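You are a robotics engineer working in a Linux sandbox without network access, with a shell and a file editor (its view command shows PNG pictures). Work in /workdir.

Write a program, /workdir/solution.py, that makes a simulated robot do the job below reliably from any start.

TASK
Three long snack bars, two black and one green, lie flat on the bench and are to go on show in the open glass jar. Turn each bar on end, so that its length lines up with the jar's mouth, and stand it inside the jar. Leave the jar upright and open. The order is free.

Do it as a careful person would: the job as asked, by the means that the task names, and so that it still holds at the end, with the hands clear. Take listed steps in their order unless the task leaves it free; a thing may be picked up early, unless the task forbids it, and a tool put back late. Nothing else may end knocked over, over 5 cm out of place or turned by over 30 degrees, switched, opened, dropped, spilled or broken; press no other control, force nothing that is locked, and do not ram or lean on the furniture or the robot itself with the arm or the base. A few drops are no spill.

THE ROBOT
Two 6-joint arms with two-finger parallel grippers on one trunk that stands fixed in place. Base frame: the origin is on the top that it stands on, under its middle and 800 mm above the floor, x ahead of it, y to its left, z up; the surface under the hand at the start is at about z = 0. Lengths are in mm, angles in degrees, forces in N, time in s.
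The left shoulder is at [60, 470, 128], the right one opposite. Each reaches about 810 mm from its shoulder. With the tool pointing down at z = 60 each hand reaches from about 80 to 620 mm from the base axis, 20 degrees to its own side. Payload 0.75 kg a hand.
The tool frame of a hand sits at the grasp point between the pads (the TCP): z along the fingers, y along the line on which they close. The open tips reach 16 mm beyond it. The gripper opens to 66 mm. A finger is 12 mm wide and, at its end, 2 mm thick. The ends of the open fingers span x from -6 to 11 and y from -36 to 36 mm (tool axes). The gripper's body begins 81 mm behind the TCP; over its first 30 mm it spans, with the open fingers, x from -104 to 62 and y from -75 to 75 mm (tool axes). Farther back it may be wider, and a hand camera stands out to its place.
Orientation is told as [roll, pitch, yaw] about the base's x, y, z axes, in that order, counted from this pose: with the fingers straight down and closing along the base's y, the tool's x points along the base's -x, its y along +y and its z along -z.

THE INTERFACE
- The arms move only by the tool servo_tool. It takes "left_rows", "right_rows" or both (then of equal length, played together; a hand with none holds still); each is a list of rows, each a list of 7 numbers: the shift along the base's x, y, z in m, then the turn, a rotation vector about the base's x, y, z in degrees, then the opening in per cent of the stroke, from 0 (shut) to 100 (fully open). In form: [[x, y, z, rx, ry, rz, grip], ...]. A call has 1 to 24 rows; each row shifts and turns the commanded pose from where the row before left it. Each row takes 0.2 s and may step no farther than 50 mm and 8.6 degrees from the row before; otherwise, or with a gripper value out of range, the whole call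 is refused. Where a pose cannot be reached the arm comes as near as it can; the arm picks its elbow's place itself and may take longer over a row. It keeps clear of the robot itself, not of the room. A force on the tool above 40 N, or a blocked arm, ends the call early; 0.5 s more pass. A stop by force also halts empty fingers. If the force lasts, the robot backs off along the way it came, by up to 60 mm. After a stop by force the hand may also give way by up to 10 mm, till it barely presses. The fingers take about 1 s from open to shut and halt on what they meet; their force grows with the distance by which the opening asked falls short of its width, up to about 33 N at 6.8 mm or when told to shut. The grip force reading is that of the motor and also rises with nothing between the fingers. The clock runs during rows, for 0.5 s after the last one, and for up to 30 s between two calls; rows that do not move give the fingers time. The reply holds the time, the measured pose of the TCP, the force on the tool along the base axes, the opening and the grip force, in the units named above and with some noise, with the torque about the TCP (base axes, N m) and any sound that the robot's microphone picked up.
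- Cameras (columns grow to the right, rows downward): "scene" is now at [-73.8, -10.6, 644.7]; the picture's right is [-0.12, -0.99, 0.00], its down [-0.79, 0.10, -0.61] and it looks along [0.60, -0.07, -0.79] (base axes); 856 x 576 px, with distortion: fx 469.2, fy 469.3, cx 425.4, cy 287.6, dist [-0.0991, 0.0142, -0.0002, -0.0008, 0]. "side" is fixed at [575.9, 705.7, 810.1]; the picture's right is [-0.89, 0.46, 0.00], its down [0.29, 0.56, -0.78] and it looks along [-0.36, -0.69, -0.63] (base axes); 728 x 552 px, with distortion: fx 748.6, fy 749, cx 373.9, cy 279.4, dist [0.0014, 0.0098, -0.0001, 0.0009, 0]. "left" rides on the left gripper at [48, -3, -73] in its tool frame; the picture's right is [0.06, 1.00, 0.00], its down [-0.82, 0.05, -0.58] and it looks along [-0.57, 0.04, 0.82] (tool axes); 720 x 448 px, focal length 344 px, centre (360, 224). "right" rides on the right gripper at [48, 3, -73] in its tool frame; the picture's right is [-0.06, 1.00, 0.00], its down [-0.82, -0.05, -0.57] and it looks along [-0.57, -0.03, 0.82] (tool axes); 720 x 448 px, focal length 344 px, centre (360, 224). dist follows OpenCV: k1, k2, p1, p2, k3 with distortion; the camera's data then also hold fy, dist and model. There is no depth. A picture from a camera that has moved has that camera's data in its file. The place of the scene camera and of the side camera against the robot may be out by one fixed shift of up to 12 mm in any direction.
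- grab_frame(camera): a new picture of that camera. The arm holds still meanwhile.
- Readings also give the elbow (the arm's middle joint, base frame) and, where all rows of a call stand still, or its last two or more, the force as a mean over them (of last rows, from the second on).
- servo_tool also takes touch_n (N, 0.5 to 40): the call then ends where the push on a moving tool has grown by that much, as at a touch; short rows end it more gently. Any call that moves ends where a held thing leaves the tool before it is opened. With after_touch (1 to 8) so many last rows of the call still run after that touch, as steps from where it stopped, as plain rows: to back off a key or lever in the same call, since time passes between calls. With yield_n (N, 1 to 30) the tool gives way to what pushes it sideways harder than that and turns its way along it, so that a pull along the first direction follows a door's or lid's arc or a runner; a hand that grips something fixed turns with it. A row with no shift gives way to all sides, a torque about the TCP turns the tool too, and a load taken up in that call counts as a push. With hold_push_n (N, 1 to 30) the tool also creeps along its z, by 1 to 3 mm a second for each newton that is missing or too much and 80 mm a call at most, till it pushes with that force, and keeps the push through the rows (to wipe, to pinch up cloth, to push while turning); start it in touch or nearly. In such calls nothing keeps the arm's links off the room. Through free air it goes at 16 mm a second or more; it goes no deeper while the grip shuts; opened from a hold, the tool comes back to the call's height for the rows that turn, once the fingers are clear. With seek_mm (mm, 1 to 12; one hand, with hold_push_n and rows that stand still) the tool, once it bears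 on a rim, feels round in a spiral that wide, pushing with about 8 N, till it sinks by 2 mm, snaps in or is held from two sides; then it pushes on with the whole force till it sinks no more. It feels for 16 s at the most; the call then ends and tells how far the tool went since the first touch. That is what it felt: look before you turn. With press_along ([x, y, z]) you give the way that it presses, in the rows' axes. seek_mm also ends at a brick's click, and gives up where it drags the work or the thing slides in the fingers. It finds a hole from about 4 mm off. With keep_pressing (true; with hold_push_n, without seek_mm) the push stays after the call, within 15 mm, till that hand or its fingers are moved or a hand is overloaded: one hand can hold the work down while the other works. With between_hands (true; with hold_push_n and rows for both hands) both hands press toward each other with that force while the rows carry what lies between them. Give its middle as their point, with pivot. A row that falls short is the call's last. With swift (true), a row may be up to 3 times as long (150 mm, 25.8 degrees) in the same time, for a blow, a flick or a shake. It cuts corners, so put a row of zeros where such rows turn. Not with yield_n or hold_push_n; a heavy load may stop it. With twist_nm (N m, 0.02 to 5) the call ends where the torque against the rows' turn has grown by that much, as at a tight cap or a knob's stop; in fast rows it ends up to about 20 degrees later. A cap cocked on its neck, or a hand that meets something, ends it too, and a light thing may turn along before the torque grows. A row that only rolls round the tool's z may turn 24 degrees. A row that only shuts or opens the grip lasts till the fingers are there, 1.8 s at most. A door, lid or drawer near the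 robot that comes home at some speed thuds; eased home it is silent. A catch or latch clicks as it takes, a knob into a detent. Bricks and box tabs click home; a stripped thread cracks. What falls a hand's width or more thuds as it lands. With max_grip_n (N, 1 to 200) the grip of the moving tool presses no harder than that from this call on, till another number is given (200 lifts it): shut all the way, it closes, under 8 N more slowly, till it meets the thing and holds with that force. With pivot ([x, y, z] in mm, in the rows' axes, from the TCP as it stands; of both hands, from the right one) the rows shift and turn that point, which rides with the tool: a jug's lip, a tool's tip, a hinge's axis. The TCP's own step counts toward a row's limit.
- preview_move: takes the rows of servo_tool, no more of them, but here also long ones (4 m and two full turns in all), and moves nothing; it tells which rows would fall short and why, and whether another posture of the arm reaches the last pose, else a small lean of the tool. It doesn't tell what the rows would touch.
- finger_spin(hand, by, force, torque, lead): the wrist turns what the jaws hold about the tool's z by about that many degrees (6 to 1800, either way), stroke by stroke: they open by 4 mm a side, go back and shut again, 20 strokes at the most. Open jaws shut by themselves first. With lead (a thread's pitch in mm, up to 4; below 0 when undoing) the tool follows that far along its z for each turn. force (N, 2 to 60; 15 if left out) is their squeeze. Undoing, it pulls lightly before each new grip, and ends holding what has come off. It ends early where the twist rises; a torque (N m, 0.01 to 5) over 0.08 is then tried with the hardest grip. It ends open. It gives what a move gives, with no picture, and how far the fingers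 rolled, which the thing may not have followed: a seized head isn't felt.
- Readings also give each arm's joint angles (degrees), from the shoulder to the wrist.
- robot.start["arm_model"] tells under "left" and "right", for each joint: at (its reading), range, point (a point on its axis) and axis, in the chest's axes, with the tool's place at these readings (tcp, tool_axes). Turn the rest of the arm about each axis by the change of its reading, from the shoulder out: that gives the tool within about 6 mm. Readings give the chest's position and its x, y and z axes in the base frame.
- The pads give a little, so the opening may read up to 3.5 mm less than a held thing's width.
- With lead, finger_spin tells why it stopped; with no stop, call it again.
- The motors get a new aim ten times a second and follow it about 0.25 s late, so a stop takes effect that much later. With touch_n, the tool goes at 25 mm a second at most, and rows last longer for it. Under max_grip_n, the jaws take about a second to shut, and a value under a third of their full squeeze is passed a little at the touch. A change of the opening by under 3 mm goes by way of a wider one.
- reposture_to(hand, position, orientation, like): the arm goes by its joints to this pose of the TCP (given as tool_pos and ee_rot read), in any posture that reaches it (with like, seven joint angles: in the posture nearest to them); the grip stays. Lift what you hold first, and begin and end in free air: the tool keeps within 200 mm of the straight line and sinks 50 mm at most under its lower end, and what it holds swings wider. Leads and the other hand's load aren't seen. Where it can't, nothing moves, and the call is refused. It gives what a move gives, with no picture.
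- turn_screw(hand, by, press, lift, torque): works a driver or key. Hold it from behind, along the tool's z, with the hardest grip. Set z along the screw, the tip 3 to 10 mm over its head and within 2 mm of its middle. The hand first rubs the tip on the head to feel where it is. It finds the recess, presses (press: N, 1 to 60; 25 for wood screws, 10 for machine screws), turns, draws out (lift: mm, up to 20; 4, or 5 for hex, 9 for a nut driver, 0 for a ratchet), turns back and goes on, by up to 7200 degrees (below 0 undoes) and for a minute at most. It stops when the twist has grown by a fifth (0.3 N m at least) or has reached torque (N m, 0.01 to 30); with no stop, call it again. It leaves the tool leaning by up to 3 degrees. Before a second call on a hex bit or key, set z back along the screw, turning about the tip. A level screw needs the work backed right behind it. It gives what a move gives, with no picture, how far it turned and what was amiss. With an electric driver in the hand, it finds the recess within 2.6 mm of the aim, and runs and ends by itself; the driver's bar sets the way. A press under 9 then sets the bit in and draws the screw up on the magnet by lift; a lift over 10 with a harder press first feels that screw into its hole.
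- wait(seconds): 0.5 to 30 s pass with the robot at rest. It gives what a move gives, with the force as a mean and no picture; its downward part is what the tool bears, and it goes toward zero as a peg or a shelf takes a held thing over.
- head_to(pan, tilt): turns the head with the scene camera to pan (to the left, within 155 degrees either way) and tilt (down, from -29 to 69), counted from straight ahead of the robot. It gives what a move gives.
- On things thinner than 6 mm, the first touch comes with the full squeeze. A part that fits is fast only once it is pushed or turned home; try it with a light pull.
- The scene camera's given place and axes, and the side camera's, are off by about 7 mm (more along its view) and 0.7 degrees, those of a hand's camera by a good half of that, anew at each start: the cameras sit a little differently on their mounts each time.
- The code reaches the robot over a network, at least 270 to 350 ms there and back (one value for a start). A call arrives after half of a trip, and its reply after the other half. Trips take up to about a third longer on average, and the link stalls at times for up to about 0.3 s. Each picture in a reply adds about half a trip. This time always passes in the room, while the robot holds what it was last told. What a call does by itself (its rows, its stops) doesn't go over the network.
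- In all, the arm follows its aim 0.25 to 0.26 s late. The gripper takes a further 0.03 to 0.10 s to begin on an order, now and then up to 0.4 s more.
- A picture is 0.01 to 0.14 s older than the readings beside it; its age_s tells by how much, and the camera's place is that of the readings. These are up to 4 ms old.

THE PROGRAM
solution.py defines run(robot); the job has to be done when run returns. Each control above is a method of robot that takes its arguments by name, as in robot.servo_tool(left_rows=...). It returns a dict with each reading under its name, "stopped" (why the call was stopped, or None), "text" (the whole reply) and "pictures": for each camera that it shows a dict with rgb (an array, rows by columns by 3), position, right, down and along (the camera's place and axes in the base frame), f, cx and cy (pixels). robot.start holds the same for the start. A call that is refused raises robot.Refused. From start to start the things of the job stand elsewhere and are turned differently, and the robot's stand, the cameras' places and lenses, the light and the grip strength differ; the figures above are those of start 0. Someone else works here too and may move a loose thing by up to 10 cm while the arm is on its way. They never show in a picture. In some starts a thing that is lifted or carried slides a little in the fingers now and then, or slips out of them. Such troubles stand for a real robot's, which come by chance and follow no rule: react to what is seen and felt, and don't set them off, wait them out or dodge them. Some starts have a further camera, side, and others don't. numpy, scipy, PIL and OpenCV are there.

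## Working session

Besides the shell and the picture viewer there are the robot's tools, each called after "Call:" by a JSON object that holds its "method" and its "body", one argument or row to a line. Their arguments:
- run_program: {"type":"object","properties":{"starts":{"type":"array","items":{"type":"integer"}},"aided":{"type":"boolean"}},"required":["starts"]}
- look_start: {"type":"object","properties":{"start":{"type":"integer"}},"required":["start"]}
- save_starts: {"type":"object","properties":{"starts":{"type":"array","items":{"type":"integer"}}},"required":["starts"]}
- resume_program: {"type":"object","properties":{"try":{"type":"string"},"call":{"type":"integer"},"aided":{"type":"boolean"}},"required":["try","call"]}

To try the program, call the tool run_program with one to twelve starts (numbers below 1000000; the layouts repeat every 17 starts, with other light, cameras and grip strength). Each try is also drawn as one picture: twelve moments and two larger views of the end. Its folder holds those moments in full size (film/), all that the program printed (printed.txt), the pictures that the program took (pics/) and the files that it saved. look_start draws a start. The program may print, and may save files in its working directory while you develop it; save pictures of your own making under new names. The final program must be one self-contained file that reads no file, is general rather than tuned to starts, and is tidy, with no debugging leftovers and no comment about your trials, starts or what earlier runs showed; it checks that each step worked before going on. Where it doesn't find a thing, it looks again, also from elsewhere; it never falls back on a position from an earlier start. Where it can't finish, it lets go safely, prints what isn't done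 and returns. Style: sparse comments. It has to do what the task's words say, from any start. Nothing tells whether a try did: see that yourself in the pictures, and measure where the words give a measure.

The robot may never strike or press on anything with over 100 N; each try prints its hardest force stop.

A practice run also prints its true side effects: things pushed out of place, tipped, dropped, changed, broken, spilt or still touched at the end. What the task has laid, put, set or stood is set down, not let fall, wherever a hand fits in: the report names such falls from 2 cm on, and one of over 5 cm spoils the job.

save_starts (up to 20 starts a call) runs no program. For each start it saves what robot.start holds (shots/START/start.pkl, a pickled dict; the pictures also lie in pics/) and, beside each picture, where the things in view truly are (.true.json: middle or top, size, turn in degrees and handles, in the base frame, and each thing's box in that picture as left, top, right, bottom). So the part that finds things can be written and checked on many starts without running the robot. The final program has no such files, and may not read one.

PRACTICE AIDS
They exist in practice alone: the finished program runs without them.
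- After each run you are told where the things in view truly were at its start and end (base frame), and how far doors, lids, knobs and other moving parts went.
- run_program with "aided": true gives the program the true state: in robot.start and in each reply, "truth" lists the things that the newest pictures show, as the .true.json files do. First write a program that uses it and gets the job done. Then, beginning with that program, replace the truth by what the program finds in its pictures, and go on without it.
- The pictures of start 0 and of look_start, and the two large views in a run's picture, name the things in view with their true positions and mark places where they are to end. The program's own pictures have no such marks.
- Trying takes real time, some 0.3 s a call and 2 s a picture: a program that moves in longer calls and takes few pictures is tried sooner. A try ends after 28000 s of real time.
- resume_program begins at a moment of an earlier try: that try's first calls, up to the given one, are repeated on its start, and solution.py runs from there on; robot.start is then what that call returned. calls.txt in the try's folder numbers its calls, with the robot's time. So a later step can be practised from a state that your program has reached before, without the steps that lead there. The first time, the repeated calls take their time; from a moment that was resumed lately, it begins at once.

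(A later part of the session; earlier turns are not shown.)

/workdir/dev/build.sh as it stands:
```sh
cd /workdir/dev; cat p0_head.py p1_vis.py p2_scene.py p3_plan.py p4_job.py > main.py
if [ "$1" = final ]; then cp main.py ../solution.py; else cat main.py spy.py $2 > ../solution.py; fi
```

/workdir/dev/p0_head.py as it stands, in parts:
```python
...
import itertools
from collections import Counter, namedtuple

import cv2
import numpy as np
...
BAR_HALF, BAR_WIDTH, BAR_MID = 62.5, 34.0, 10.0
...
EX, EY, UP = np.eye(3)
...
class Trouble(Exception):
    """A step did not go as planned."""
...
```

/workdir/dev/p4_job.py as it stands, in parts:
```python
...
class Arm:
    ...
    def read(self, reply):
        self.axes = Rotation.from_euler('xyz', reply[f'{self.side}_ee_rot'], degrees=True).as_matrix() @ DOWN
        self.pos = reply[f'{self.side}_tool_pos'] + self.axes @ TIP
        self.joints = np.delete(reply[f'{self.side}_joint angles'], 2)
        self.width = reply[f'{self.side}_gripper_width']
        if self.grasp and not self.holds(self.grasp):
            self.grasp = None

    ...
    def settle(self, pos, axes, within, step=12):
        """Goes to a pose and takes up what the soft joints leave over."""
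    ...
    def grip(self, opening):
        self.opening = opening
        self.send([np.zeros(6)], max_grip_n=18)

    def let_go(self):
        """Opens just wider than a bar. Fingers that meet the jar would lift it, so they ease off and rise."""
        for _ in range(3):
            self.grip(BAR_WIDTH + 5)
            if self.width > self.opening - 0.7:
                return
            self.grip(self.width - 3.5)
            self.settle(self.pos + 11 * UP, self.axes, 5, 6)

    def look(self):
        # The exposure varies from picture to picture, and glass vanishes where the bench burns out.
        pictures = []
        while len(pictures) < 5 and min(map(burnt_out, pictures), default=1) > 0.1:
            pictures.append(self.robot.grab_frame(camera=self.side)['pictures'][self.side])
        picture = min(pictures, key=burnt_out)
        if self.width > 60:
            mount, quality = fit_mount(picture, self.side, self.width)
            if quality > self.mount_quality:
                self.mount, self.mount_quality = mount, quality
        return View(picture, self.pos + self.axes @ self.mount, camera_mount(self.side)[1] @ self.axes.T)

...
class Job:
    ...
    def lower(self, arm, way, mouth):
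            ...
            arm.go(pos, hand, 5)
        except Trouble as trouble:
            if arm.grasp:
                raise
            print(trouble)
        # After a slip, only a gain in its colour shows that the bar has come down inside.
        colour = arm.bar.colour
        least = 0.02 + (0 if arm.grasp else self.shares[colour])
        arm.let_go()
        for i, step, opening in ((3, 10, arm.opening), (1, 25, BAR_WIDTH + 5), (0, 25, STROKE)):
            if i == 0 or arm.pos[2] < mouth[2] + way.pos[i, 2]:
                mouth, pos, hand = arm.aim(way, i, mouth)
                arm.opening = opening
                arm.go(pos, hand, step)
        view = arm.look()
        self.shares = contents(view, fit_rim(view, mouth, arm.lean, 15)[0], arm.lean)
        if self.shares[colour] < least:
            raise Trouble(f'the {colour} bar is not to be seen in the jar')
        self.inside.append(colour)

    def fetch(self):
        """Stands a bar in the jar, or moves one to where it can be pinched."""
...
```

Call:
{"method": "run_program", "body": {
  "starts": [2037,2038,2039,2040,2041,2042,2043,2044,2045,2046]
}}

```text
start 2037: the program ran to its end; ended at 277 s after 136 calls; force stops 0; side effects: none; picture: runs/047_start2037/film.png
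truly, at the start (base frame, mm): sesame bar middle [177.0, 80.0, 10.0], turned -113.0 degrees; glass storage jar middle [382.0, 220.0, 82.0], turned -16.0 degrees; pea stick pack middle [113.0, 307.0, 10.0], turned -30.0 degrees; sesame bar middle [305.0, -98.0, 10.0], turned -102.0 degrees; power key of the label printer middle [280.0, -582.0, 89.0], slid to -0.0 (shut 0.0, open 2.0); green sweets key of the label printer middle [280.0, -620.0, 89.0], slid to -0.0 (shut 0.0, open 2.0); shop scale tare button middle [226.0, -390.0, 64.0], slid to -0.0 (shut 0.0, open 2.0); lid of the label printer middle [374.0, -620.0, 92.0], turned to -0.0 degrees (shut 0.0, open 105.0); shop scale middle [370.0, -330.0, 210.0], turned -90.0 degrees; purple sweets key of the label printer middle [280.0, -658.0, 89.0], slid to -0.0 (shut 0.0, open 2.0); label printer middle [323.0, -620.0, 44.0], turned -90.0 degrees; purple tub lid middle [283.0, 630.0, 64.0], turned -90.0 degrees; shop scale plug middle [718.0, -480.0, 160.0], turned -90.0 degrees; lid middle [550.0, 220.0, 13.0], turned -90.0 degrees; green tub lid middle [143.0, 630.0, 64.0], turned -90.0 degrees
truly, at the end (base frame, mm): sesame bar middle [411.0, 226.0, 67.0], turned 98.0 degrees; glass storage jar middle [382.0, 222.0, 82.0], turned -16.0 degrees; pea stick pack middle [375.0, 205.0, 67.0], turned 143.0 degrees; sesame bar middle [391.0, 225.0, 67.0], turned 98.0 degrees; power key of the label printer middle [280.0, -582.0, 89.0], slid to -0.0 (shut 0.0, open 2.0); green sweets key of the label printer middle [280.0, -620.0, 89.0], slid to -0.0 (shut 0.0, open 2.0); shop scale tare button middle [226.0, -390.0, 64.0], slid to -0.0 (shut 0.0, open 2.0); lid of the label printer middle [374.0, -620.0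, 92.0], turned to -0.0 degrees (shut 0.0, open 105.0); shop scale middle [370.0, -330.0, 210.0], turned -90.0 degrees; purple sweets key of the label printer middle [280.0, -658.0, 89.0], slid to -0.0 (shut 0.0, open 2.0); purple tub lid middle [283.0, 630.0, 64.0], turned -90.0 degrees; label printer middle [323.0, -620.0, 44.0], turned -90.0 degrees; tub with the purple lid middle [283.0, 630.0, 33.0], turned -90.0 degrees; green tub lid middle [143.0, 630.0, 64.0], turned -90.0 degrees; tub with the green lid middle [143.0, 630.0, 33.0], turned -90.0 degrees; steel mixing bowl middle [493.0, 660.0, 40.0], turned -90.0 degrees
truly, parts that move: power key of the label printer slides from 0 (shut) to 2 (open) mm: -0 at the start, -0 to -0 on the way, -0 at the end; green sweets key of the label printer slides from 0 (shut) to 2 (open) mm: -0 at the start, -0 to -0 on the way, -0 at the end; shop scale tare button slides from 0 (shut) to 2 (open) mm: -0 at the start, -0 to -0 on the way, -0 at the end; lid of the label printer turns from 0 (shut) to 105 (open) degrees: -0 at the start, -0 to -0 on the way, -0 at the end; purple sweets key of the label printer slides from 0 (shut) to 2 (open) mm: -0 at the start, -0 to -0 on the way, -0 at the end
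the black bar is not seen where it was

start 2038: the program ran to its end; ended at 275 s after 131 calls; force stops 0; side effects: none; picture: runs/047_start2038/film.png
truly, at the start (base frame, mm): sesame bar middle [168.0, -232.0, 10.0], turned 92.0 degrees; glass storage jar middle [196.0, -145.0, 82.0], turned -88.0 degrees; pea stick pack middle [304.0, 88.0, 10.0], turned -133.0 degrees; sesame bar middle [437.0, -391.0, 10.0], turned 25.0 degrees; stock card middle [586.0, 530.0, 430.0], turned -90.0 degrees; spray bottle trigger middle [403.0, 750.0, 225.0], turned to -0.0 degrees (shut 0.0, open 20.0); ink pad middle [606.0, 375.0, 438.0], turned -90.0 degrees; sweet scoop middle [300.0, 377.0, 21.0], turned 2.0 degrees; tongs middle [326.0, 590.0, 15.0], turned 0.0 degrees; purple tub lid middle [370.0, 242.0, 64.0], turned -90.0 degrees; green tub lid middle [230.0, 242.0, 64.0], turned -90.0 degrees; tub with the purple lid middle [370.0, 242.0, 33.0], turned -90.0 degrees; tub with the green lid middle [230.0, 242.0, 33.0], turned -90.0 degrees; spray bottle middle [440.0, 750.0, 135.0], turned 0.0 degrees; rubber stamp middle [606.0, 680.0, 469.0], turned -90.0 degrees; tub with the white lid middle [606.0, 220.0, 463.0], turned -90.0 degrees
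truly, at the end (base frame, mm): sesame bar middle [205.0, -142.0, 67.0], turned -84.0 degrees; glass storage jar middle [195.0, -143.0, 82.0], turned -88.0 degrees; pea stick pack middle [181.0, -155.0, 65.0], turned -84.0 degrees; sesame bar middle [225.0, -140.0, 67.0], turned -84.0 degrees; stock card middle [586.0, 530.0, 430.0], turned -90.0 degrees; ink pad middle [606.0, 375.0, 438.0], turned -90.0 degrees; shop scale middle [370.0, -630.0, 210.0], turned -90.0 degrees; spray bottle trigger middle [403.0, 750.0, 225.0], turned to -0.0 degrees (shut 0.0, open 20.0); shop scale tare button middle [226.0, -690.0, 64.0], slid to -0.0 (shut 0.0, open 2.0); sweet scoop middle [300.0, 377.0, 21.0], turned 2.0 degrees; tongs middle [326.0, 590.0, 15.0], turned 0.0 degrees; rubber stamp middle [606.0, 680.0, 469.0], turned -90.0 degrees; purple tub lid middle [370.0, 242.0, 64.0], turned -90.0 degrees; green tub lid middle [230.0, 242.0, 64.0], turned -90.0 degrees; tub with the white lid middle [606.0, 220.0, 463.0], turned -90.0 degrees; white tub lid middle [606.0, 220.0, 494.0], turned -90.0 degrees
truly, parts that move: spray bottle trigger turns from 0 (shut) to 20 (open) degrees: -0 at the start, -0 to -0 on the way, -0 at the end; shop scale tare button slides from 0 (shut) to 2 (open) mm: -0 at the start, -0 to -0 on the way, -0 at the end
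the black bar is not seen where it was

start 2039: the program ran to its end; ended at 352 s after 164 calls; force stops 0; side effects: none; picture: runs/047_start2039/film.png
truly, at the start (base frame, mm): sesame bar middle [163.0, 130.0, 10.0], turned -116.0 degrees; glass storage jar middle [179.0, 283.0, 82.0], turned 23.0 degrees; pea stick pack middle [242.0, 436.0, 10.0], turned 128.0 degrees; sesame bar middle [413.0, 103.0, 10.0], turned 2.0 degrees; power key of the label printer middle [280.0, -482.0, 89.0], slid to -0.0 (shut 0.0, open 2.0); green sweets key of the label printer middle [280.0, -520.0, 89.0], slid to -0.0 (shut 0.0, open 2.0); lid of the label printer middle [374.0, -520.0, 92.0], turned to -0.0 degrees (shut 0.0, open 105.0); purple sweets key of the label printer middle [280.0, -558.0, 89.0], slid to -0.0 (shut 0.0, open 2.0); label printer middle [323.0, -520.0, 44.0], turned -90.0 degrees; shop scale tare button middle [226.0, -290.0, 64.0], slid to -0.0 (shut 0.0, open 2.0); shop scale middle [370.0, -230.0, 210.0], turned -90.0 degrees; label printer cord middle [609.0, -571.0, 24.0]; lid middle [550.0, 320.0, 13.0], turned -90.0 degrees
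truly, at the end (base frame, mm): sesame bar middle [179.0, 294.0, 67.0], turned 180.0 degrees; glass storage jar middle [177.0, 284.0, 82.0], turned 26.0 degrees; pea stick pack middle [178.0, 254.0, 67.0], turned 0.0 degrees; sesame bar middle [177.0, 274.0, 67.0], turned 180.0 degrees; power key of the label printer middle [280.0, -482.0, 89.0], slid to -0.0 (shut 0.0, open 2.0); green sweets key of the label printer middle [280.0, -520.0, 89.0], slid to -0.0 (shut 0.0, open 2.0); lid of the label printer middle [374.0, -520.0, 92.0], turned to -0.0 degrees (shut 0.0, open 105.0); purple sweets key of the label printer middle [280.0, -558.0, 89.0], slid to -0.0 (shut 0.0, open 2.0); label printer middle [323.0, -520.0, 44.0], turned -90.0 degrees; shop scale tare button middle [226.0, -290.0, 64.0], slid to -0.0 (shut 0.0, open 2.0); shop scale middle [370.0, -230.0, 210.0], turned -90.0 degrees; purple tub lid middle [268.0, 730.0, 64.0], turned -90.0 degrees; tub with the purple lid middle [268.0, 730.0, 33.0], turned -90.0 degrees; green tub lid middle [128.0, 730.0, 64.0], turned -90.0 degrees; lid middle [550.0, 320.0, 13.0], turned -90.0 degrees; label printer cord middle [609.0, -571.0, 24.0]
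truly, parts that move: power key of the label printer slides from 0 (shut) to 2 (open) mm: -0 at the start, -0 to -0 on the way, -0 at the end; green sweets key of the label printer slides from 0 (shut) to 2 (open) mm: -0 at the start, -0 to -0 on the way, -0 at the end; lid of the label printer turns from 0 (shut) to 105 (open) degrees: -0 at the start, -0 to -0 on the way, -0 at the end; purple sweets key of the label printer slides from 0 (shut) to 2 (open) mm: -0 at the start, -0 to -0 on the way, -0 at the end; shop scale tare button slides from 0 (shut) to 2 (open) mm: -0 at the start, -0 to -0 on the way, -0 at the end; left bench cupboard door turns from 0 (shut) to 108 (open) degrees: 0 at the start, 0 to 0 on the way, 0 at the end
the black bar is not seen where it was
the left arm stopped: stopped in row 6 (left hand): the held thing left the tool; the commanded pose is now the measured one

start 2040: the program ran to its end; ended at 299 s after 155 calls; force stops 0; side effects: none; picture: runs/047_start2040/film.png
truly, at the start (base frame, mm): sesame bar middle [213.0, -105.0, 10.0], turned -85.0 degrees; glass storage jar middle [394.0, -43.0, 82.0], turned 170.0 degrees; pea stick pack middle [247.0, 219.0, 10.0], turned -143.0 degrees; sesame bar middle [293.0, -361.0, 10.0], turned 106.0 degrees; purple tub lid middle [370.0, 364.0, 64.0], turned -90.0 degrees; green tub lid middle [230.0, 364.0, 64.0], turned -90.0 degrees; ink pad middle [606.0, 375.0, 438.0], turned -90.0 degrees; sweet scoop middle [300.0, 499.0, 21.0], turned 2.0 degrees; tub with the purple lid middle [370.0, 364.0, 33.0], turned -90.0 degrees; tub with the green lid middle [230.0, 364.0, 33.0], turned -90.0 degrees; tongs middle [326.0, 590.0, 15.0], turned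 0.0 degrees; spray bottle middle [440.0, 750.0, 135.0], turned 0.0 degrees; tub with the white lid middle [606.0, 220.0, 463.0], turned -90.0 degrees; white tub lid middle [606.0, 220.0, 494.0], turned -90.0 degrees; steel mixing bowl middle [580.0, 394.0, 40.0], turned -90.0 degrees; lid middle [550.0, -80.0, 13.0], turned -90.0 degrees
truly, at the end (base frame, mm): sesame bar middle [423.0, -41.0, 67.0], turned 95.0 degrees; glass storage jar middle [392.0, -43.0, 82.0], turned 169.0 degrees; pea stick pack middle [382.0, -38.0, 67.0], turned -85.0 degrees; sesame bar middle [403.0, -40.0, 67.0], turned -85.0 degrees; ink pad middle [606.0, 375.0, 438.0], turned -90.0 degrees; purple tub lid middle [370.0, 364.0, 64.0], turned -90.0 degrees; green tub lid middle [230.0, 364.0, 64.0], turned -90.0 degrees; shop scale middle [370.0, -630.0, 210.0], turned -90.0 degrees; sweet scoop middle [300.0, 499.0, 21.0], turned 2.0 degrees; tub with the purple lid middle [370.0, 364.0, 33.0], turned -90.0 degrees; tub with the green lid middle [230.0, 364.0, 33.0], turned -90.0 degrees; tongs middle [326.0, 590.0, 15.0], turned 0.0 degrees; tub with the white lid middle [606.0, 220.0, 463.0], turned -90.0 degrees; spray bottle middle [440.0, 750.0, 135.0], turned 0.0 degrees; white tub lid middle [606.0, 220.0, 494.0], turned -90.0 degrees; steel mixing bowl middle [580.0, 394.0, 40.0], turned -90.0 degrees
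truly, parts that move: shop scale tare button slides from 0 (shut) to 2 (open) mm: -0 at the start, -0 to -0 on the way, -0 at the end; top drawer slides from 0 (shut) to 695 (open) mm: 0 at the start, 0 to 0 on the way, 0 at the end; second drawer slides from 0 (shut) to 695 (open) mm: 0 at the start, 0 to 0 on the way, 0 at the end

start 2041: the program ran to its end; ended at 425 s after 197 calls; force stops 0; side effects: none; picture: runs/047_start2041/film.png
truly, at the start (base frame, mm): sesame bar middle [52.0, -145.0, 10.0], turned 167.0 degrees; glass storage jar middle [157.0, 33.0, 82.0], turned 129.0 degrees; pea stick pack middle [221.0, 281.0, 10.0], turned -141.0 degrees; sesame bar middle [272.0, -243.0, 10.0], turned -15.0 degrees; green tub lid middle [244.0, 357.0, 64.0], turned -74.0 degrees; tub with the green lid middle [244.0, 357.0, 33.0], turned -74.0 degrees; purple tub lid middle [376.0, 435.0, 64.0], turned -77.0 degrees; lid middle [550.0, 20.0, 13.0], turned -90.0 degrees
truly, at the end (base frame, mm): sesame bar middle [165.0, 8.0, 67.0], turned -43.0 degrees; glass storage jar middle [156.0, 33.0, 82.0], turned 130.0 degrees; pea stick pack middle [162.0, 38.0, 67.0], turned 136.0 degrees; sesame bar middle [174.0, 55.0, 67.0], turned -44.0 degrees; shop scale middle [370.0, -530.0, 210.0], turned -90.0 degrees; purple tub lid middle [376.0, 435.0, 64.0], turned -77.0 degrees; shop scale tare button middle [226.0, -590.0, 64.0], slid to -0.0 (shut 0.0, open 2.0); green tub lid middle [248.0, 360.0, 64.0], turned -75.0 degrees; tub with the purple lid middle [376.0, 435.0, 33.0], turned -77.0 degrees; tub with the green lid middle [248.0, 360.0, 33.0], turned -75.0 degrees; sweet scoop middle [243.0, 565.0, 21.0],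 turned 2.0 degrees; steel mixing bowl middle [524.0, 460.0, 40.0], turned -90.0 degrees; power key of the label printer middle [280.0, -782.0, 89.0], slid to -0.0 (shut 0.0, open 2.0); tongs middle [326.0, 690.0, 15.0], turned 0.0 degrees; spray bottle trigger middle [404.0, 850.0, 225.0], turned to -0.0 degrees (shut 0.0, open 20.0); green sweets key of the label printer middle [280.0, -820.0, 89.0], slid to -0.0 (shut 0.0, open 2.0)
truly, parts that move: spray bottle trigger turns from 0 (shut) to 20 (open) degrees: -0 at the start, -0 to -0 on the way, -0 at the end; shop scale tare button slides from 0 (shut) to 2 (open) mm: -0 at the start, -0 to -0 on the way, -0 at the end; top drawer slides from 0 (shut) to 695 (open) mm: 0 at the start, 0 to 0 on the way, 0 at the end; left bench cupboard door turns from 0 (shut) to 108 (open) degrees: 0 at the start, 0 to 0 on the way, 0 at the end; power key of the label printer slides from 0 (shut) to 2 (open) mm: -0 at the start, -0 to -0 on the way, -0 at the end; green sweets key of the label printer slides from 0 (shut) to 2 (open) mm: -0 at the start, -0 to -0 on the way, -0 at the end
the black bar is not seen where it was

start 2042: the program ran to its end; ended at 432 s after 203 calls; force stops 0; side effects: none; picture: runs/047_start2042/film.png
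truly, at the start (base frame, mm): sesame bar middle [254.0, -228.0, 10.0], turned -78.0 degrees; glass storage jar middle [422.0, -32.0, 82.0], turned -68.0 degrees; pea stick pack middle [162.0, 171.0, 10.0], turned 128.0 degrees; sesame bar middle [353.0, -355.0, 10.0], turned -11.0 degrees; stock card middle [586.0, 530.0, 430.0], turned -90.0 degrees; purple tub lid middle [370.0, 374.0, 64.0], turned -90.0 degrees; green tub lid middle [230.0, 374.0, 64.0], turned -90.0 degrees; ink pad middle [606.0, 375.0, 438.0], turned -90.0 degrees; spray bottle trigger middle [403.0, 750.0, 225.0], turned to -0.0 degrees (shut 0.0, open 20.0); sweet scoop middle [300.0, 509.0, 21.0], turned 2.0 degrees; tub with the purple lid middle [370.0, 374.0, 33.0], turned -90.0 degrees; tub with the green lid middle [230.0, 374.0, 33.0], turned -90.0 degrees; tongs middle [326.0, 590.0, 15.0], turned 0.0 degrees; spray bottle middle [440.0, 750.0, 135.0], turned 0.0 degrees; tub with the white lid middle [606.0, 220.0, 463.0], turned -90.0 degrees; white tub lid middle [606.0, 220.0, 494.0], turned -90.0 degrees
truly, at the end (base frame, mm): sesame bar middle [451.0, -25.0, 67.0], turned 110.0 degrees; glass storage jar middle [422.0, -36.0, 82.0], turned -70.0 degrees; pea stick pack middle [413.0, -39.0, 67.0], turned 110.0 degrees; sesame bar middle [432.0, -33.0, 67.0], turned -70.0 degrees; purple tub lid middle [370.0, 374.0, 64.0], turned -90.0 degrees; green tub lid middle [230.0, 374.0, 64.0], turned -90.0 degrees; shop scale middle [370.0, -630.0, 210.0], turned -90.0 degrees; sweet scoop middle [300.0, 509.0, 21.0], turned 2.0 degrees; tub with the purple lid middle [370.0, 374.0, 33.0], turned -90.0 degrees; tub with the green lid middle [230.0, 374.0, 33.0], turned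 -90.0 degrees; tongs middle [326.0, 590.0, 15.0], turned 0.0 degrees; shop scale tare button middle [226.0, -690.0, 64.0], slid to -0.0 (shut 0.0, open 2.0); tub with the white lid middle [606.0, 220.0, 463.0], turned -90.0 degrees; spray bottle middle [440.0, 750.0, 135.0], turned 0.0 degrees; white tub lid middle [606.0, 220.0, 494.0], turned -90.0 degrees; steel mixing bowl middle [580.0, 404.0, 40.0], turned -90.0 degrees
truly, parts that move: spray bottle trigger turns from 0 (shut) to 20 (open) degrees: -0 at the start, -0 to -0 on the way, -0 at the end; shop scale tare button slides from 0 (shut) to 2 (open) mm: -0 at the start, -0 to -0 on the way, -0 at the end; top drawer slides from 0 (shut) to 695 (open) mm: 0 at the start, 0 to 0 on the way, 0 at the end
the green bar has slipped out
the right arm stopped: stopped in row 2 (right hand): the held thing left the tool; the commanded pose is now the measured one
the left arm stopped: stopped in row 6 (left hand): the held thing left the tool; the commanded pose is now the measured one

start 2043: the program ran to its end; ended at 248 s after 116 calls; force stops 0; side effects: none; picture: runs/047_start2043/film.png
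truly, at the start (base frame, mm): sesame bar middle [126.0, -337.0, 10.0], turned 52.0 degrees; glass storage jar middle [206.0, -105.0, 82.0], turned 22.0 degrees; pea stick pack middle [313.0, 64.0, 10.0], turned -147.0 degrees; sesame bar middle [342.0, -365.0, 10.0], turned 147.0 degrees; spray bottle trigger middle [403.0, 750.0, 225.0], turned to -0.0 degrees (shut 0.0, open 20.0); sweet scoop middle [300.0, 411.0, 21.0], turned 2.0 degrees; green tub lid middle [230.0, 276.0, 64.0], turned -90.0 degrees; purple tub lid middle [370.0, 276.0, 64.0], turned -90.0 degrees; tongs middle [326.0, 590.0, 15.0], turned 0.0 degrees; tub with the green lid middle [230.0, 276.0, 33.0], turned -90.0 degrees; tub with the purple lid middle [370.0, 276.0, 33.0], turned -90.0 degrees; shop scale middle [370.0, -630.0, 210.0], turned -90.0 degrees; spray bottle middle [440.0, 750.0, 135.0], turned 0.0 degrees; tub with the white lid middle [606.0, 220.0, 463.0], turned -90.0 degrees; shop scale tare button middle [226.0, -690.0, 64.0], slid to -0.0 (shut 0.0, open 2.0); steel mixing bowl middle [580.0, 306.0, 40.0], turned -90.0 degrees
truly, at the end (base frame, mm): sesame bar middle [215.0, -107.0, 67.0], turned -93.0 degrees; glass storage jar middle [205.0, -107.0, 82.0], turned 22.0 degrees; pea stick pack middle [235.0, -109.0, 67.0], turned -94.0 degrees; sesame bar middle [189.0, -110.0, 66.0], turned -71.0 degrees; spray bottle trigger middle [403.0, 750.0, 225.0], turned to -0.0 degrees (shut 0.0, open 20.0); shop scale middle [370.0, -630.0, 210.0], turned -90.0 degrees; sweet scoop middle [300.0, 411.0, 21.0], turned 2.0 degrees; green tub lid middle [230.0, 276.0, 64.0], turned -90.0 degrees; purple tub lid middle [370.0, 276.0, 64.0], turned -90.0 degrees; tongs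 middle [326.0, 590.0, 15.0], turned 0.0 degrees; shop scale tare button middle [226.0, -690.0, 64.0], slid to -0.0 (shut 0.0, open 2.0); tub with the green lid middle [230.0, 276.0, 33.0], turned -90.0 degrees; tub with the purple lid middle [370.0, 276.0, 33.0], turned -90.0 degrees; spray bottle middle [440.0, 750.0, 135.0], turned 0.0 degrees; steel mixing bowl middle [580.0, 306.0, 40.0], turned -90.0 degrees; top drawer middle [241.0, 548.0, -112.0], slid to 0.0 (shut 0.0, open 695.0)
truly, parts that move: spray bottle trigger turns from 0 (shut) to 20 (open) degrees: -0 at the start, -0 to -0 on the way, -0 at the end; shop scale tare button slides from 0 (shut) to 2 (open) mm: -0 at the start, -0 to -0 on the way, -0 at the end; top drawer slides from 0 (shut) to 695 (open) mm: 0 at the start, 0 to 0 on the way, 0 at the end; left bench cupboard door turns from 0 (shut) to 108 (open) degrees: 0 at the start, 0 to 0 on the way, 0 at the end

start 2044: the program ran to its end; ended at 417 s after 192 calls; force stops 0; side effects: none; picture: runs/047_start2044/film.png
truly, at the start (base frame, mm): sesame bar middle [176.0, -141.0, 10.0], turned 120.0 degrees; glass storage jar middle [320.0, -23.0, 82.0], turned -117.0 degrees; pea stick pack middle [278.0, 184.0, 10.0], turned -151.0 degrees; sesame bar middle [415.0, -388.0, 10.0], turned 76.0 degrees; purple tub lid middle [370.0, 367.0, 64.0], turned -90.0 degrees; green tub lid middle [230.0, 367.0, 64.0], turned -90.0 degrees; stock card middle [586.0, 530.0, 430.0], turned -90.0 degrees; sweet scoop middle [300.0, 502.0, 21.0], turned 2.0 degrees; spray bottle trigger middle [403.0, 750.0, 225.0], turned to -0.0 degrees (shut 0.0, open 20.0); ink pad middle [606.0, 375.0, 438.0], turned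 -90.0 degrees; tub with the purple lid middle [370.0, 367.0, 33.0], turned -90.0 degrees; tub with the green lid middle [230.0, 367.0, 33.0], turned -90.0 degrees; tongs middle [326.0, 590.0, 15.0], turned 0.0 degrees; spray bottle middle [440.0, 750.0, 135.0], turned 0.0 degrees; steel mixing bowl middle [580.0, 397.0, 40.0], turned -90.0 degrees; tub with the white lid middle [606.0, 220.0, 463.0], turned -90.0 degrees
truly, at the end (base frame, mm): sesame bar middle [319.0, -25.0, 61.0], turned -90.0 degrees; glass storage jar middle [320.0, -23.0, 82.0], turned -118.0 degrees; pea stick pack middle [292.0, -23.0, 66.0], turned -90.0 degrees; sesame bar middle [351.0, -24.0, 67.0], turned -90.0 degrees; purple tub lid middle [370.0, 367.0, 64.0], turned -90.0 degrees; green tub lid middle [230.0, 367.0, 64.0], turned -90.0 degrees; stock card middle [586.0, 530.0, 430.0], turned -90.0 degrees; ink pad middle [606.0, 375.0, 438.0], turned -90.0 degrees; shop scale middle [370.0, -630.0, 210.0], turned -90.0 degrees; spray bottle trigger middle [403.0, 750.0, 225.0], turned to -0.0 degrees (shut 0.0, open 20.0); sweet scoop middle [300.0, 502.0, 21.0], turned 2.0 degrees; tub with the purple lid middle [370.0, 367.0, 33.0], turned -90.0 degrees; tub with the green lid middle [230.0, 367.0, 33.0], turned -90.0 degrees; tongs middle [326.0, 590.0, 15.0], turned 0.0 degrees; spray bottle middle [440.0, 750.0, 135.0], turned 0.0 degrees; tub with the white lid middle [606.0, 220.0, 463.0], turned -90.0 degrees
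truly, parts that move: spray bottle trigger turns from 0 (shut) to 20 (open) degrees: -0 at the start, -0 to -0 on the way, -0 at the end; shop scale tare button slides from 0 (shut) to 2 (open) mm: -0 at the start, -0 to -0 on the way, -0 at the end; top drawer slides from 0 (shut) to 695 (open) mm: 0 at the start, 0 to 0 on the way, 0 at the end; second drawer slides from 0 (shut) to 695 (open) mm: 0 at the start, 0 to 0 on the way, 0 at the end
the black bar is not seen where it was
the right arm stopped: stopped in row 2 (right hand): the held thing left the tool; the commanded pose is now the measured one
the left arm stopped: stopped in row 6 (left hand): the held thing left the tool; the commanded pose is now the measured one
Not done: these bars are not in the jar: black

start 2045: the program ran to its end; ended at 357 s after 170 calls; force stops 0; side effects: none; picture: runs/047_start2045/film.png
truly, at the start (base frame, mm): sesame bar middle [351.0, -113.0, 10.0], turned 156.0 degrees; glass storage jar middle [191.0, -20.0, 82.0], turned -6.0 degrees; pea stick pack middle [369.0, 246.0, 10.0], turned -70.0 degrees; sesame bar middle [407.0, -261.0, 10.0], turned -168.0 degrees; purple tub lid middle [370.0, 412.0, 64.0], turned -90.0 degrees; green tub lid middle [230.0, 412.0, 64.0], turned -90.0 degrees; ink pad middle [606.0, 425.0, 438.0], turned -90.0 degrees; tub with the purple lid middle [370.0, 412.0, 33.0], turned -90.0 degrees; tub with the green lid middle [230.0, 412.0, 33.0], turned -90.0 degrees; sweet scoop middle [300.0, 547.0, 21.0], turned 2.0 degrees; tongs middle [326.0, 640.0, 15.0], turned 0.0 degrees; tub with the white lid middle [606.0, 270.0, 463.0], turned -90.0 degrees; steel mixing bowl middle [580.0, 442.0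, 40.0], turned -90.0 degrees; white tub lid middle [606.0, 270.0, 494.0], turned -90.0 degrees; spray bottle middle [440.0, 800.0, 135.0], turned 0.0 degrees
truly, at the end (base frame, mm): sesame bar middle [219.0, -11.0, 67.0], turned -68.0 degrees; glass storage jar middle [192.0, -22.0, 82.0], turned -8.0 degrees; pea stick pack middle [178.0, -35.0, 64.0], turned 112.0 degrees; sesame bar middle [201.0, -26.0, 66.0], turned 112.0 degrees; ink pad middle [606.0, 425.0, 438.0], turned -90.0 degrees; shop scale middle [370.0, -580.0, 210.0], turned -90.0 degrees; purple tub lid middle [370.0, 412.0, 64.0], turned -90.0 degrees; green tub lid middle [230.0, 412.0, 64.0], turned -90.0 degrees; shop scale tare button middle [226.0, -640.0, 64.0], slid to -0.0 (shut 0.0, open 2.0); tub with the purple lid middle [370.0, 412.0, 33.0], turned -90.0 degrees; tub with the green lid middle [230.0, 412.0, 33.0], turned -90.0 degrees; sweet scoop middle [300.0, 547.0, 21.0], turned 2.0 degrees; tub with the white lid middle [606.0, 270.0, 463.0], turned -90.0 degrees; white tub lid middle [606.0, 270.0, 494.0], turned -90.0 degrees; tongs middle [326.0, 640.0, 15.0], turned 0.0 degrees; steel mixing bowl middle [580.0, 442.0, 40.0], turned -90.0 degrees
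truly, parts that move: shop scale tare button slides from 0 (shut) to 2 (open) mm: -0 at the start, -0 to -0 on the way, -0 at the end; power key of the label printer slides from 0 (shut) to 2 (open) mm: -0 at the start, -0 to -0 on the way, -0 at the end; top drawer slides from 0 (shut) to 695 (open) mm: 0 at the start, 0 to 0 on the way, 0 at the end; spray bottle trigger turns from 0 (shut) to 20 (open) degrees: -0 at the start, -0 to -0 on the way, -0 at the end
the green bar is not seen where it was
the right arm stopped: stopped in row 6 (right hand): the held thing left the tool; the commanded pose is now the measured one

start 2046: the program ran to its end; ended at 324 s after 152 calls; force stops 0; side effects: none; picture: runs/047_start2046/film.png
truly, at the start (base frame, mm): sesame bar middle [96.0, -187.0, 10.0], turned 89.0 degrees; glass storage jar middle [237.0, -28.0, 82.0], turned 117.0 degrees; pea stick pack middle [186.0, 197.0, 10.0], turned 6.0 degrees; sesame bar middle [460.0, -295.0, 10.0], turned 82.0 degrees; purple tub lid middle [370.0, 377.0, 64.0], turned -90.0 degrees; green tub lid middle [230.0, 377.0, 64.0], turned -90.0 degrees; spray bottle trigger middle [403.0, 750.0, 225.0], turned to -0.0 degrees (shut 0.0, open 20.0); sweet scoop middle [300.0, 512.0, 21.0], turned 2.0 degrees; tub with the purple lid middle [370.0, 377.0, 33.0], turned -90.0 degrees; tub with the green lid middle [230.0, 377.0, 33.0], turned -90.0 degrees; tongs middle [326.0, 590.0, 15.0], turned 0.0 degrees; spray bottle middle [440.0, 750.0, 135.0], turned 0.0 degrees; steel mixing bowl middle [580.0, 407.0, 40.0], turned -90.0 degrees; top drawer middle [241.0, 548.0, -112.0], slid to 0.0 (shut 0.0, open 695.0)
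truly, at the end (base frame, mm): sesame bar middle [243.0, -24.0, 66.0], turned 108.0 degrees; glass storage jar middle [238.0, -30.0, 82.0], turned 117.0 degrees; pea stick pack middle [220.0, -22.0, 66.0], turned 108.0 degrees; sesame bar middle [264.0, -21.0, 66.0], turned -71.0 degrees; purple tub lid middle [370.0, 377.0, 64.0], turned -90.0 degrees; green tub lid middle [230.0, 377.0, 64.0], turned -90.0 degrees; spray bottle trigger middle [403.0, 750.0, 225.0], turned to -0.0 degrees (shut 0.0, open 20.0); shop scale middle [370.0, -630.0, 210.0], turned -90.0 degrees; sweet scoop middle [300.0, 512.0, 21.0], turned 2.0 degrees; tub with the purple lid middle [370.0, 377.0, 33.0], turned -90.0 degrees; tub with the green lid middle [230.0, 377.0, 33.0], turned -90.0 degrees; tongs middle [326.0, 590.0, 15.0], turned 0.0 degrees; shop scale tare button middle [226.0, -690.0, 64.0], slid to -0.0 (shut 0.0, open 2.0); spray bottle middle [440.0, 750.0, 135.0], turned 0.0 degrees; steel mixing bowl middle [580.0, 407.0, 40.0], turned -90.0 degrees
truly, parts that move: spray bottle trigger turns from 0 (shut) to 20 (open) degrees: -0 at the start, -0 to -0 on the way, -0 at the end; top drawer slides from 0 (shut) to 695 (open) mm: 0 at the start, 0 to 0 on the way, 0 at the end; shop scale tare button slides from 0 (shut) to 2 (open) mm: -0 at the start, -0 to -0 on the way, -0 at the end; second drawer slides from 0 (shut) to 695 (open) mm: 0 at the start, 0 to 0 on the way, 0 at the end
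the black bar is not seen where it was
the right arm stopped: stopped in row 6 (right hand): the held thing left the tool; the commanded pose is now the measured one
```

```bash
cd /workdir; ls runs/047_start2044/pics | tr '\n' ' ' | sed 's/[0-9_a-z]*\.json//g'; echo; cut -c1-150 runs/047_start2044/calls.txt | sed -n 1,200p | awk '{print $1,$2,$3,$4,$5}' | tr '\n' ';' | cut -c1-200; grep -n -i -E "left the|stopped" runs/047_start2044/calls.txt | cut -c1-250
```

```text
 000_left.png  000_right.png  000_scene.png  000_side.png  003_scene.png  008_right.png  012_scene.png  017_right.png  023_right.png  034_right.png  040_right.png  046_right.png  052_right.png  064_scene.png  069_right.png  073_right.png  084_right.png  088_right.png  091_right.png  094_right.png  108_right.png  112_scene.png  117_left.png  126_scene.png  131_left.png  149_scene.png  153_right.png  156_right.png  164_right.png  167_right.png  171_right.png  175_right.png  182_right.png  186_scene.png  188_scene.png  190_scene.png  193_left.png  198_left.png  202_right.png  207_right.png  211_left.png  216_left.png  220_right.png  225_right.png 
1 3.3 s servo_tool ;2 4.7 s head_to ;3 5.1 s grab_frame ;4 10.1 s servo_tool ;5 13.7 s servo_tool ;6 15.4 s servo_tool ;7 15.7 s grab_frame ;8 18.4 s servo_tool ;9 22.7 s servo_tool ;10 23.1 s grab_fr
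```

View /workdir/runs/047_start2044/film.png

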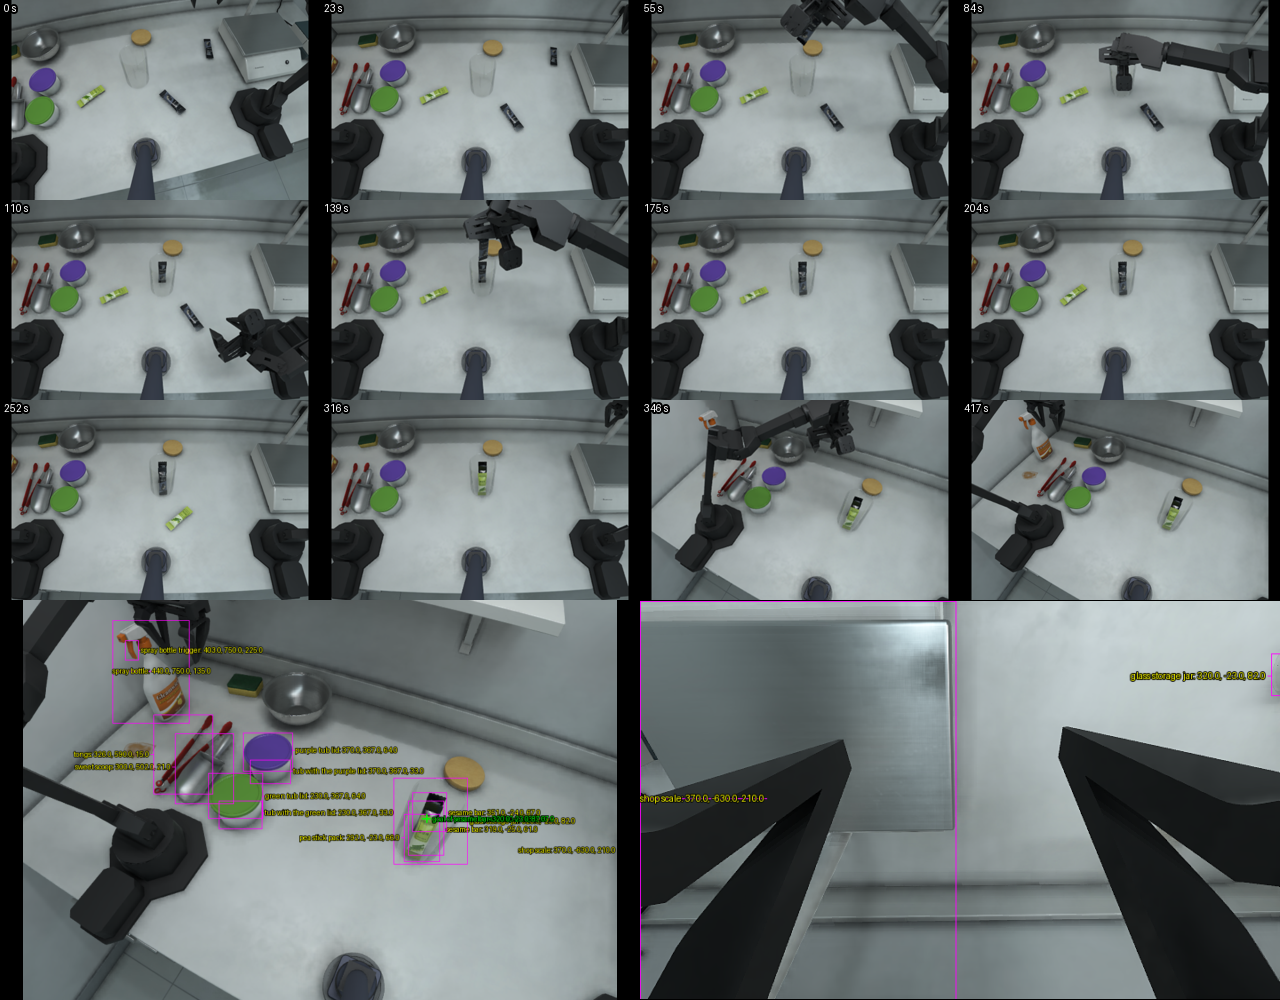

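```bash
cd /workdir; sed -n 36,90p runs/047_start2044/calls.txt | cut -c1-160
```

```text
36 73.6 s servo_tool
37 74.6 s servo_tool
38 74.9 s grab_frame
39 77.9 s servo_tool
40 79.1 s servo_tool
41 80.4 s servo_tool
42 81.4 s servo_tool
43 81.7 s grab_frame
44 84.5 s servo_tool
45 86.3 s servo_tool
46 87.5 s servo_tool
47 89.3 s servo_tool
48 90.8 s servo_tool
49 93.4 s servo_tool
50 99.0 s servo_tool
51 100.6 s servo_tool
52 100.9 s grab_frame
53 106.0 s servo_tool
54 109.9 s servo_tool
55 111.8 s servo_tool
56 112.1 s grab_frame
57 115.0 s servo_tool
58 116.1 s servo_tool
59 116.4 s grab_frame
60 118.3 s servo_tool
61 119.4 s servo_tool
62 122.1 s servo_tool
63 124.1 s servo_tool
64 130.4 s servo_tool
65 132.0 s servo_tool
66 133.0 s servo_tool
67 134.0 s servo_tool
68 134.3 s grab_frame
69 138.1 s servo_tool
70 139.1 s servo_tool
71 139.4 s grab_frame
72 143.6 s servo_tool
73 144.5 s servo_tool
74 144.9 s grab_frame
75 147.8 s servo_tool
76 148.1 s grab_frame
77 150.9 s servo_tool
78 152.6 s servo_tool
79 154.3 s servo_tool
80 155.5 s servo_tool
81 156.8 s servo_tool
82 158.0 s servo_tool
83 159.0 s servo_tool
84 160.2 s servo_tool
85 161.8 s servo_tool
86 163.9 s servo_tool
87 165.4 s servo_tool
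88 165.7 s grab_frame
89 172.5 s servo_tool
90 174.8 s servo_tool
```

```bash
cd /workdir/dev; python3 - <<'E'
s=open('p4_job.py').read()
old=s[s.index("    def let_go(self):"):s.index("    def look(self):")]
new='''    def let_go(self):
        """Opens just wider than a bar. Fingers that meet the jar would lift it, so they ease off and rise."""
        for _ in range(4):
            self.grip(BAR_WIDTH + 5)
            if self.width > self.opening - 0.7:
                return
            with suppress(Trouble):  # the move ends early if the bar's tip is caught and slides out
                self.grip(self.width - 3.5)
                self.settle(self.pos + 11 * UP, self.axes, 5, 6)

'''
s=s.replace(old,new)
s=s.replace("""        arm.let_go()
""","""        self.inside.append(colour)
        arm.let_go()
""")
s=s.replace("""            raise Trouble(f'the {colour} bar is not to be seen in the jar')
        self.inside.append(colour)
""","""            self.inside.pop()
            raise Trouble(f'the {colour} bar is not to be seen in the jar')
""")
open('p4_job.py','w').write(s)
s=open('p0_head.py').read()
s=s.replace("from collections import Counter, namedtuple\n","from collections import Counter, namedtuple\nfrom contextlib import suppress\n")
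open('p0_head.py','w').write(s)
E
sh build.sh final; cp ../solution.py final_v5.py; diff final_v4.py final_v5.py; python3 -c "import main"; awk 'length>120' ../solution.py | wc -l
```

```text
8a9
> from contextlib import suppress
819c820
<         for _ in range(3):
---
>         for _ in range(4):
823,824c824,826
<             self.grip(self.width - 3.5)
<             self.settle(self.pos + 11 * UP, self.axes, 5, 6)
---
>             with suppress(Trouble):  # the move ends early if the bar's tip is caught and slides out
>                 self.grip(self.width - 3.5)
>                 self.settle(self.pos + 11 * UP, self.axes, 5, 6)
1193a1196
>         self.inside.append(colour)
1202a1206
>             self.inside.pop()
1204d1207
<         self.inside.append(colour)
0
```

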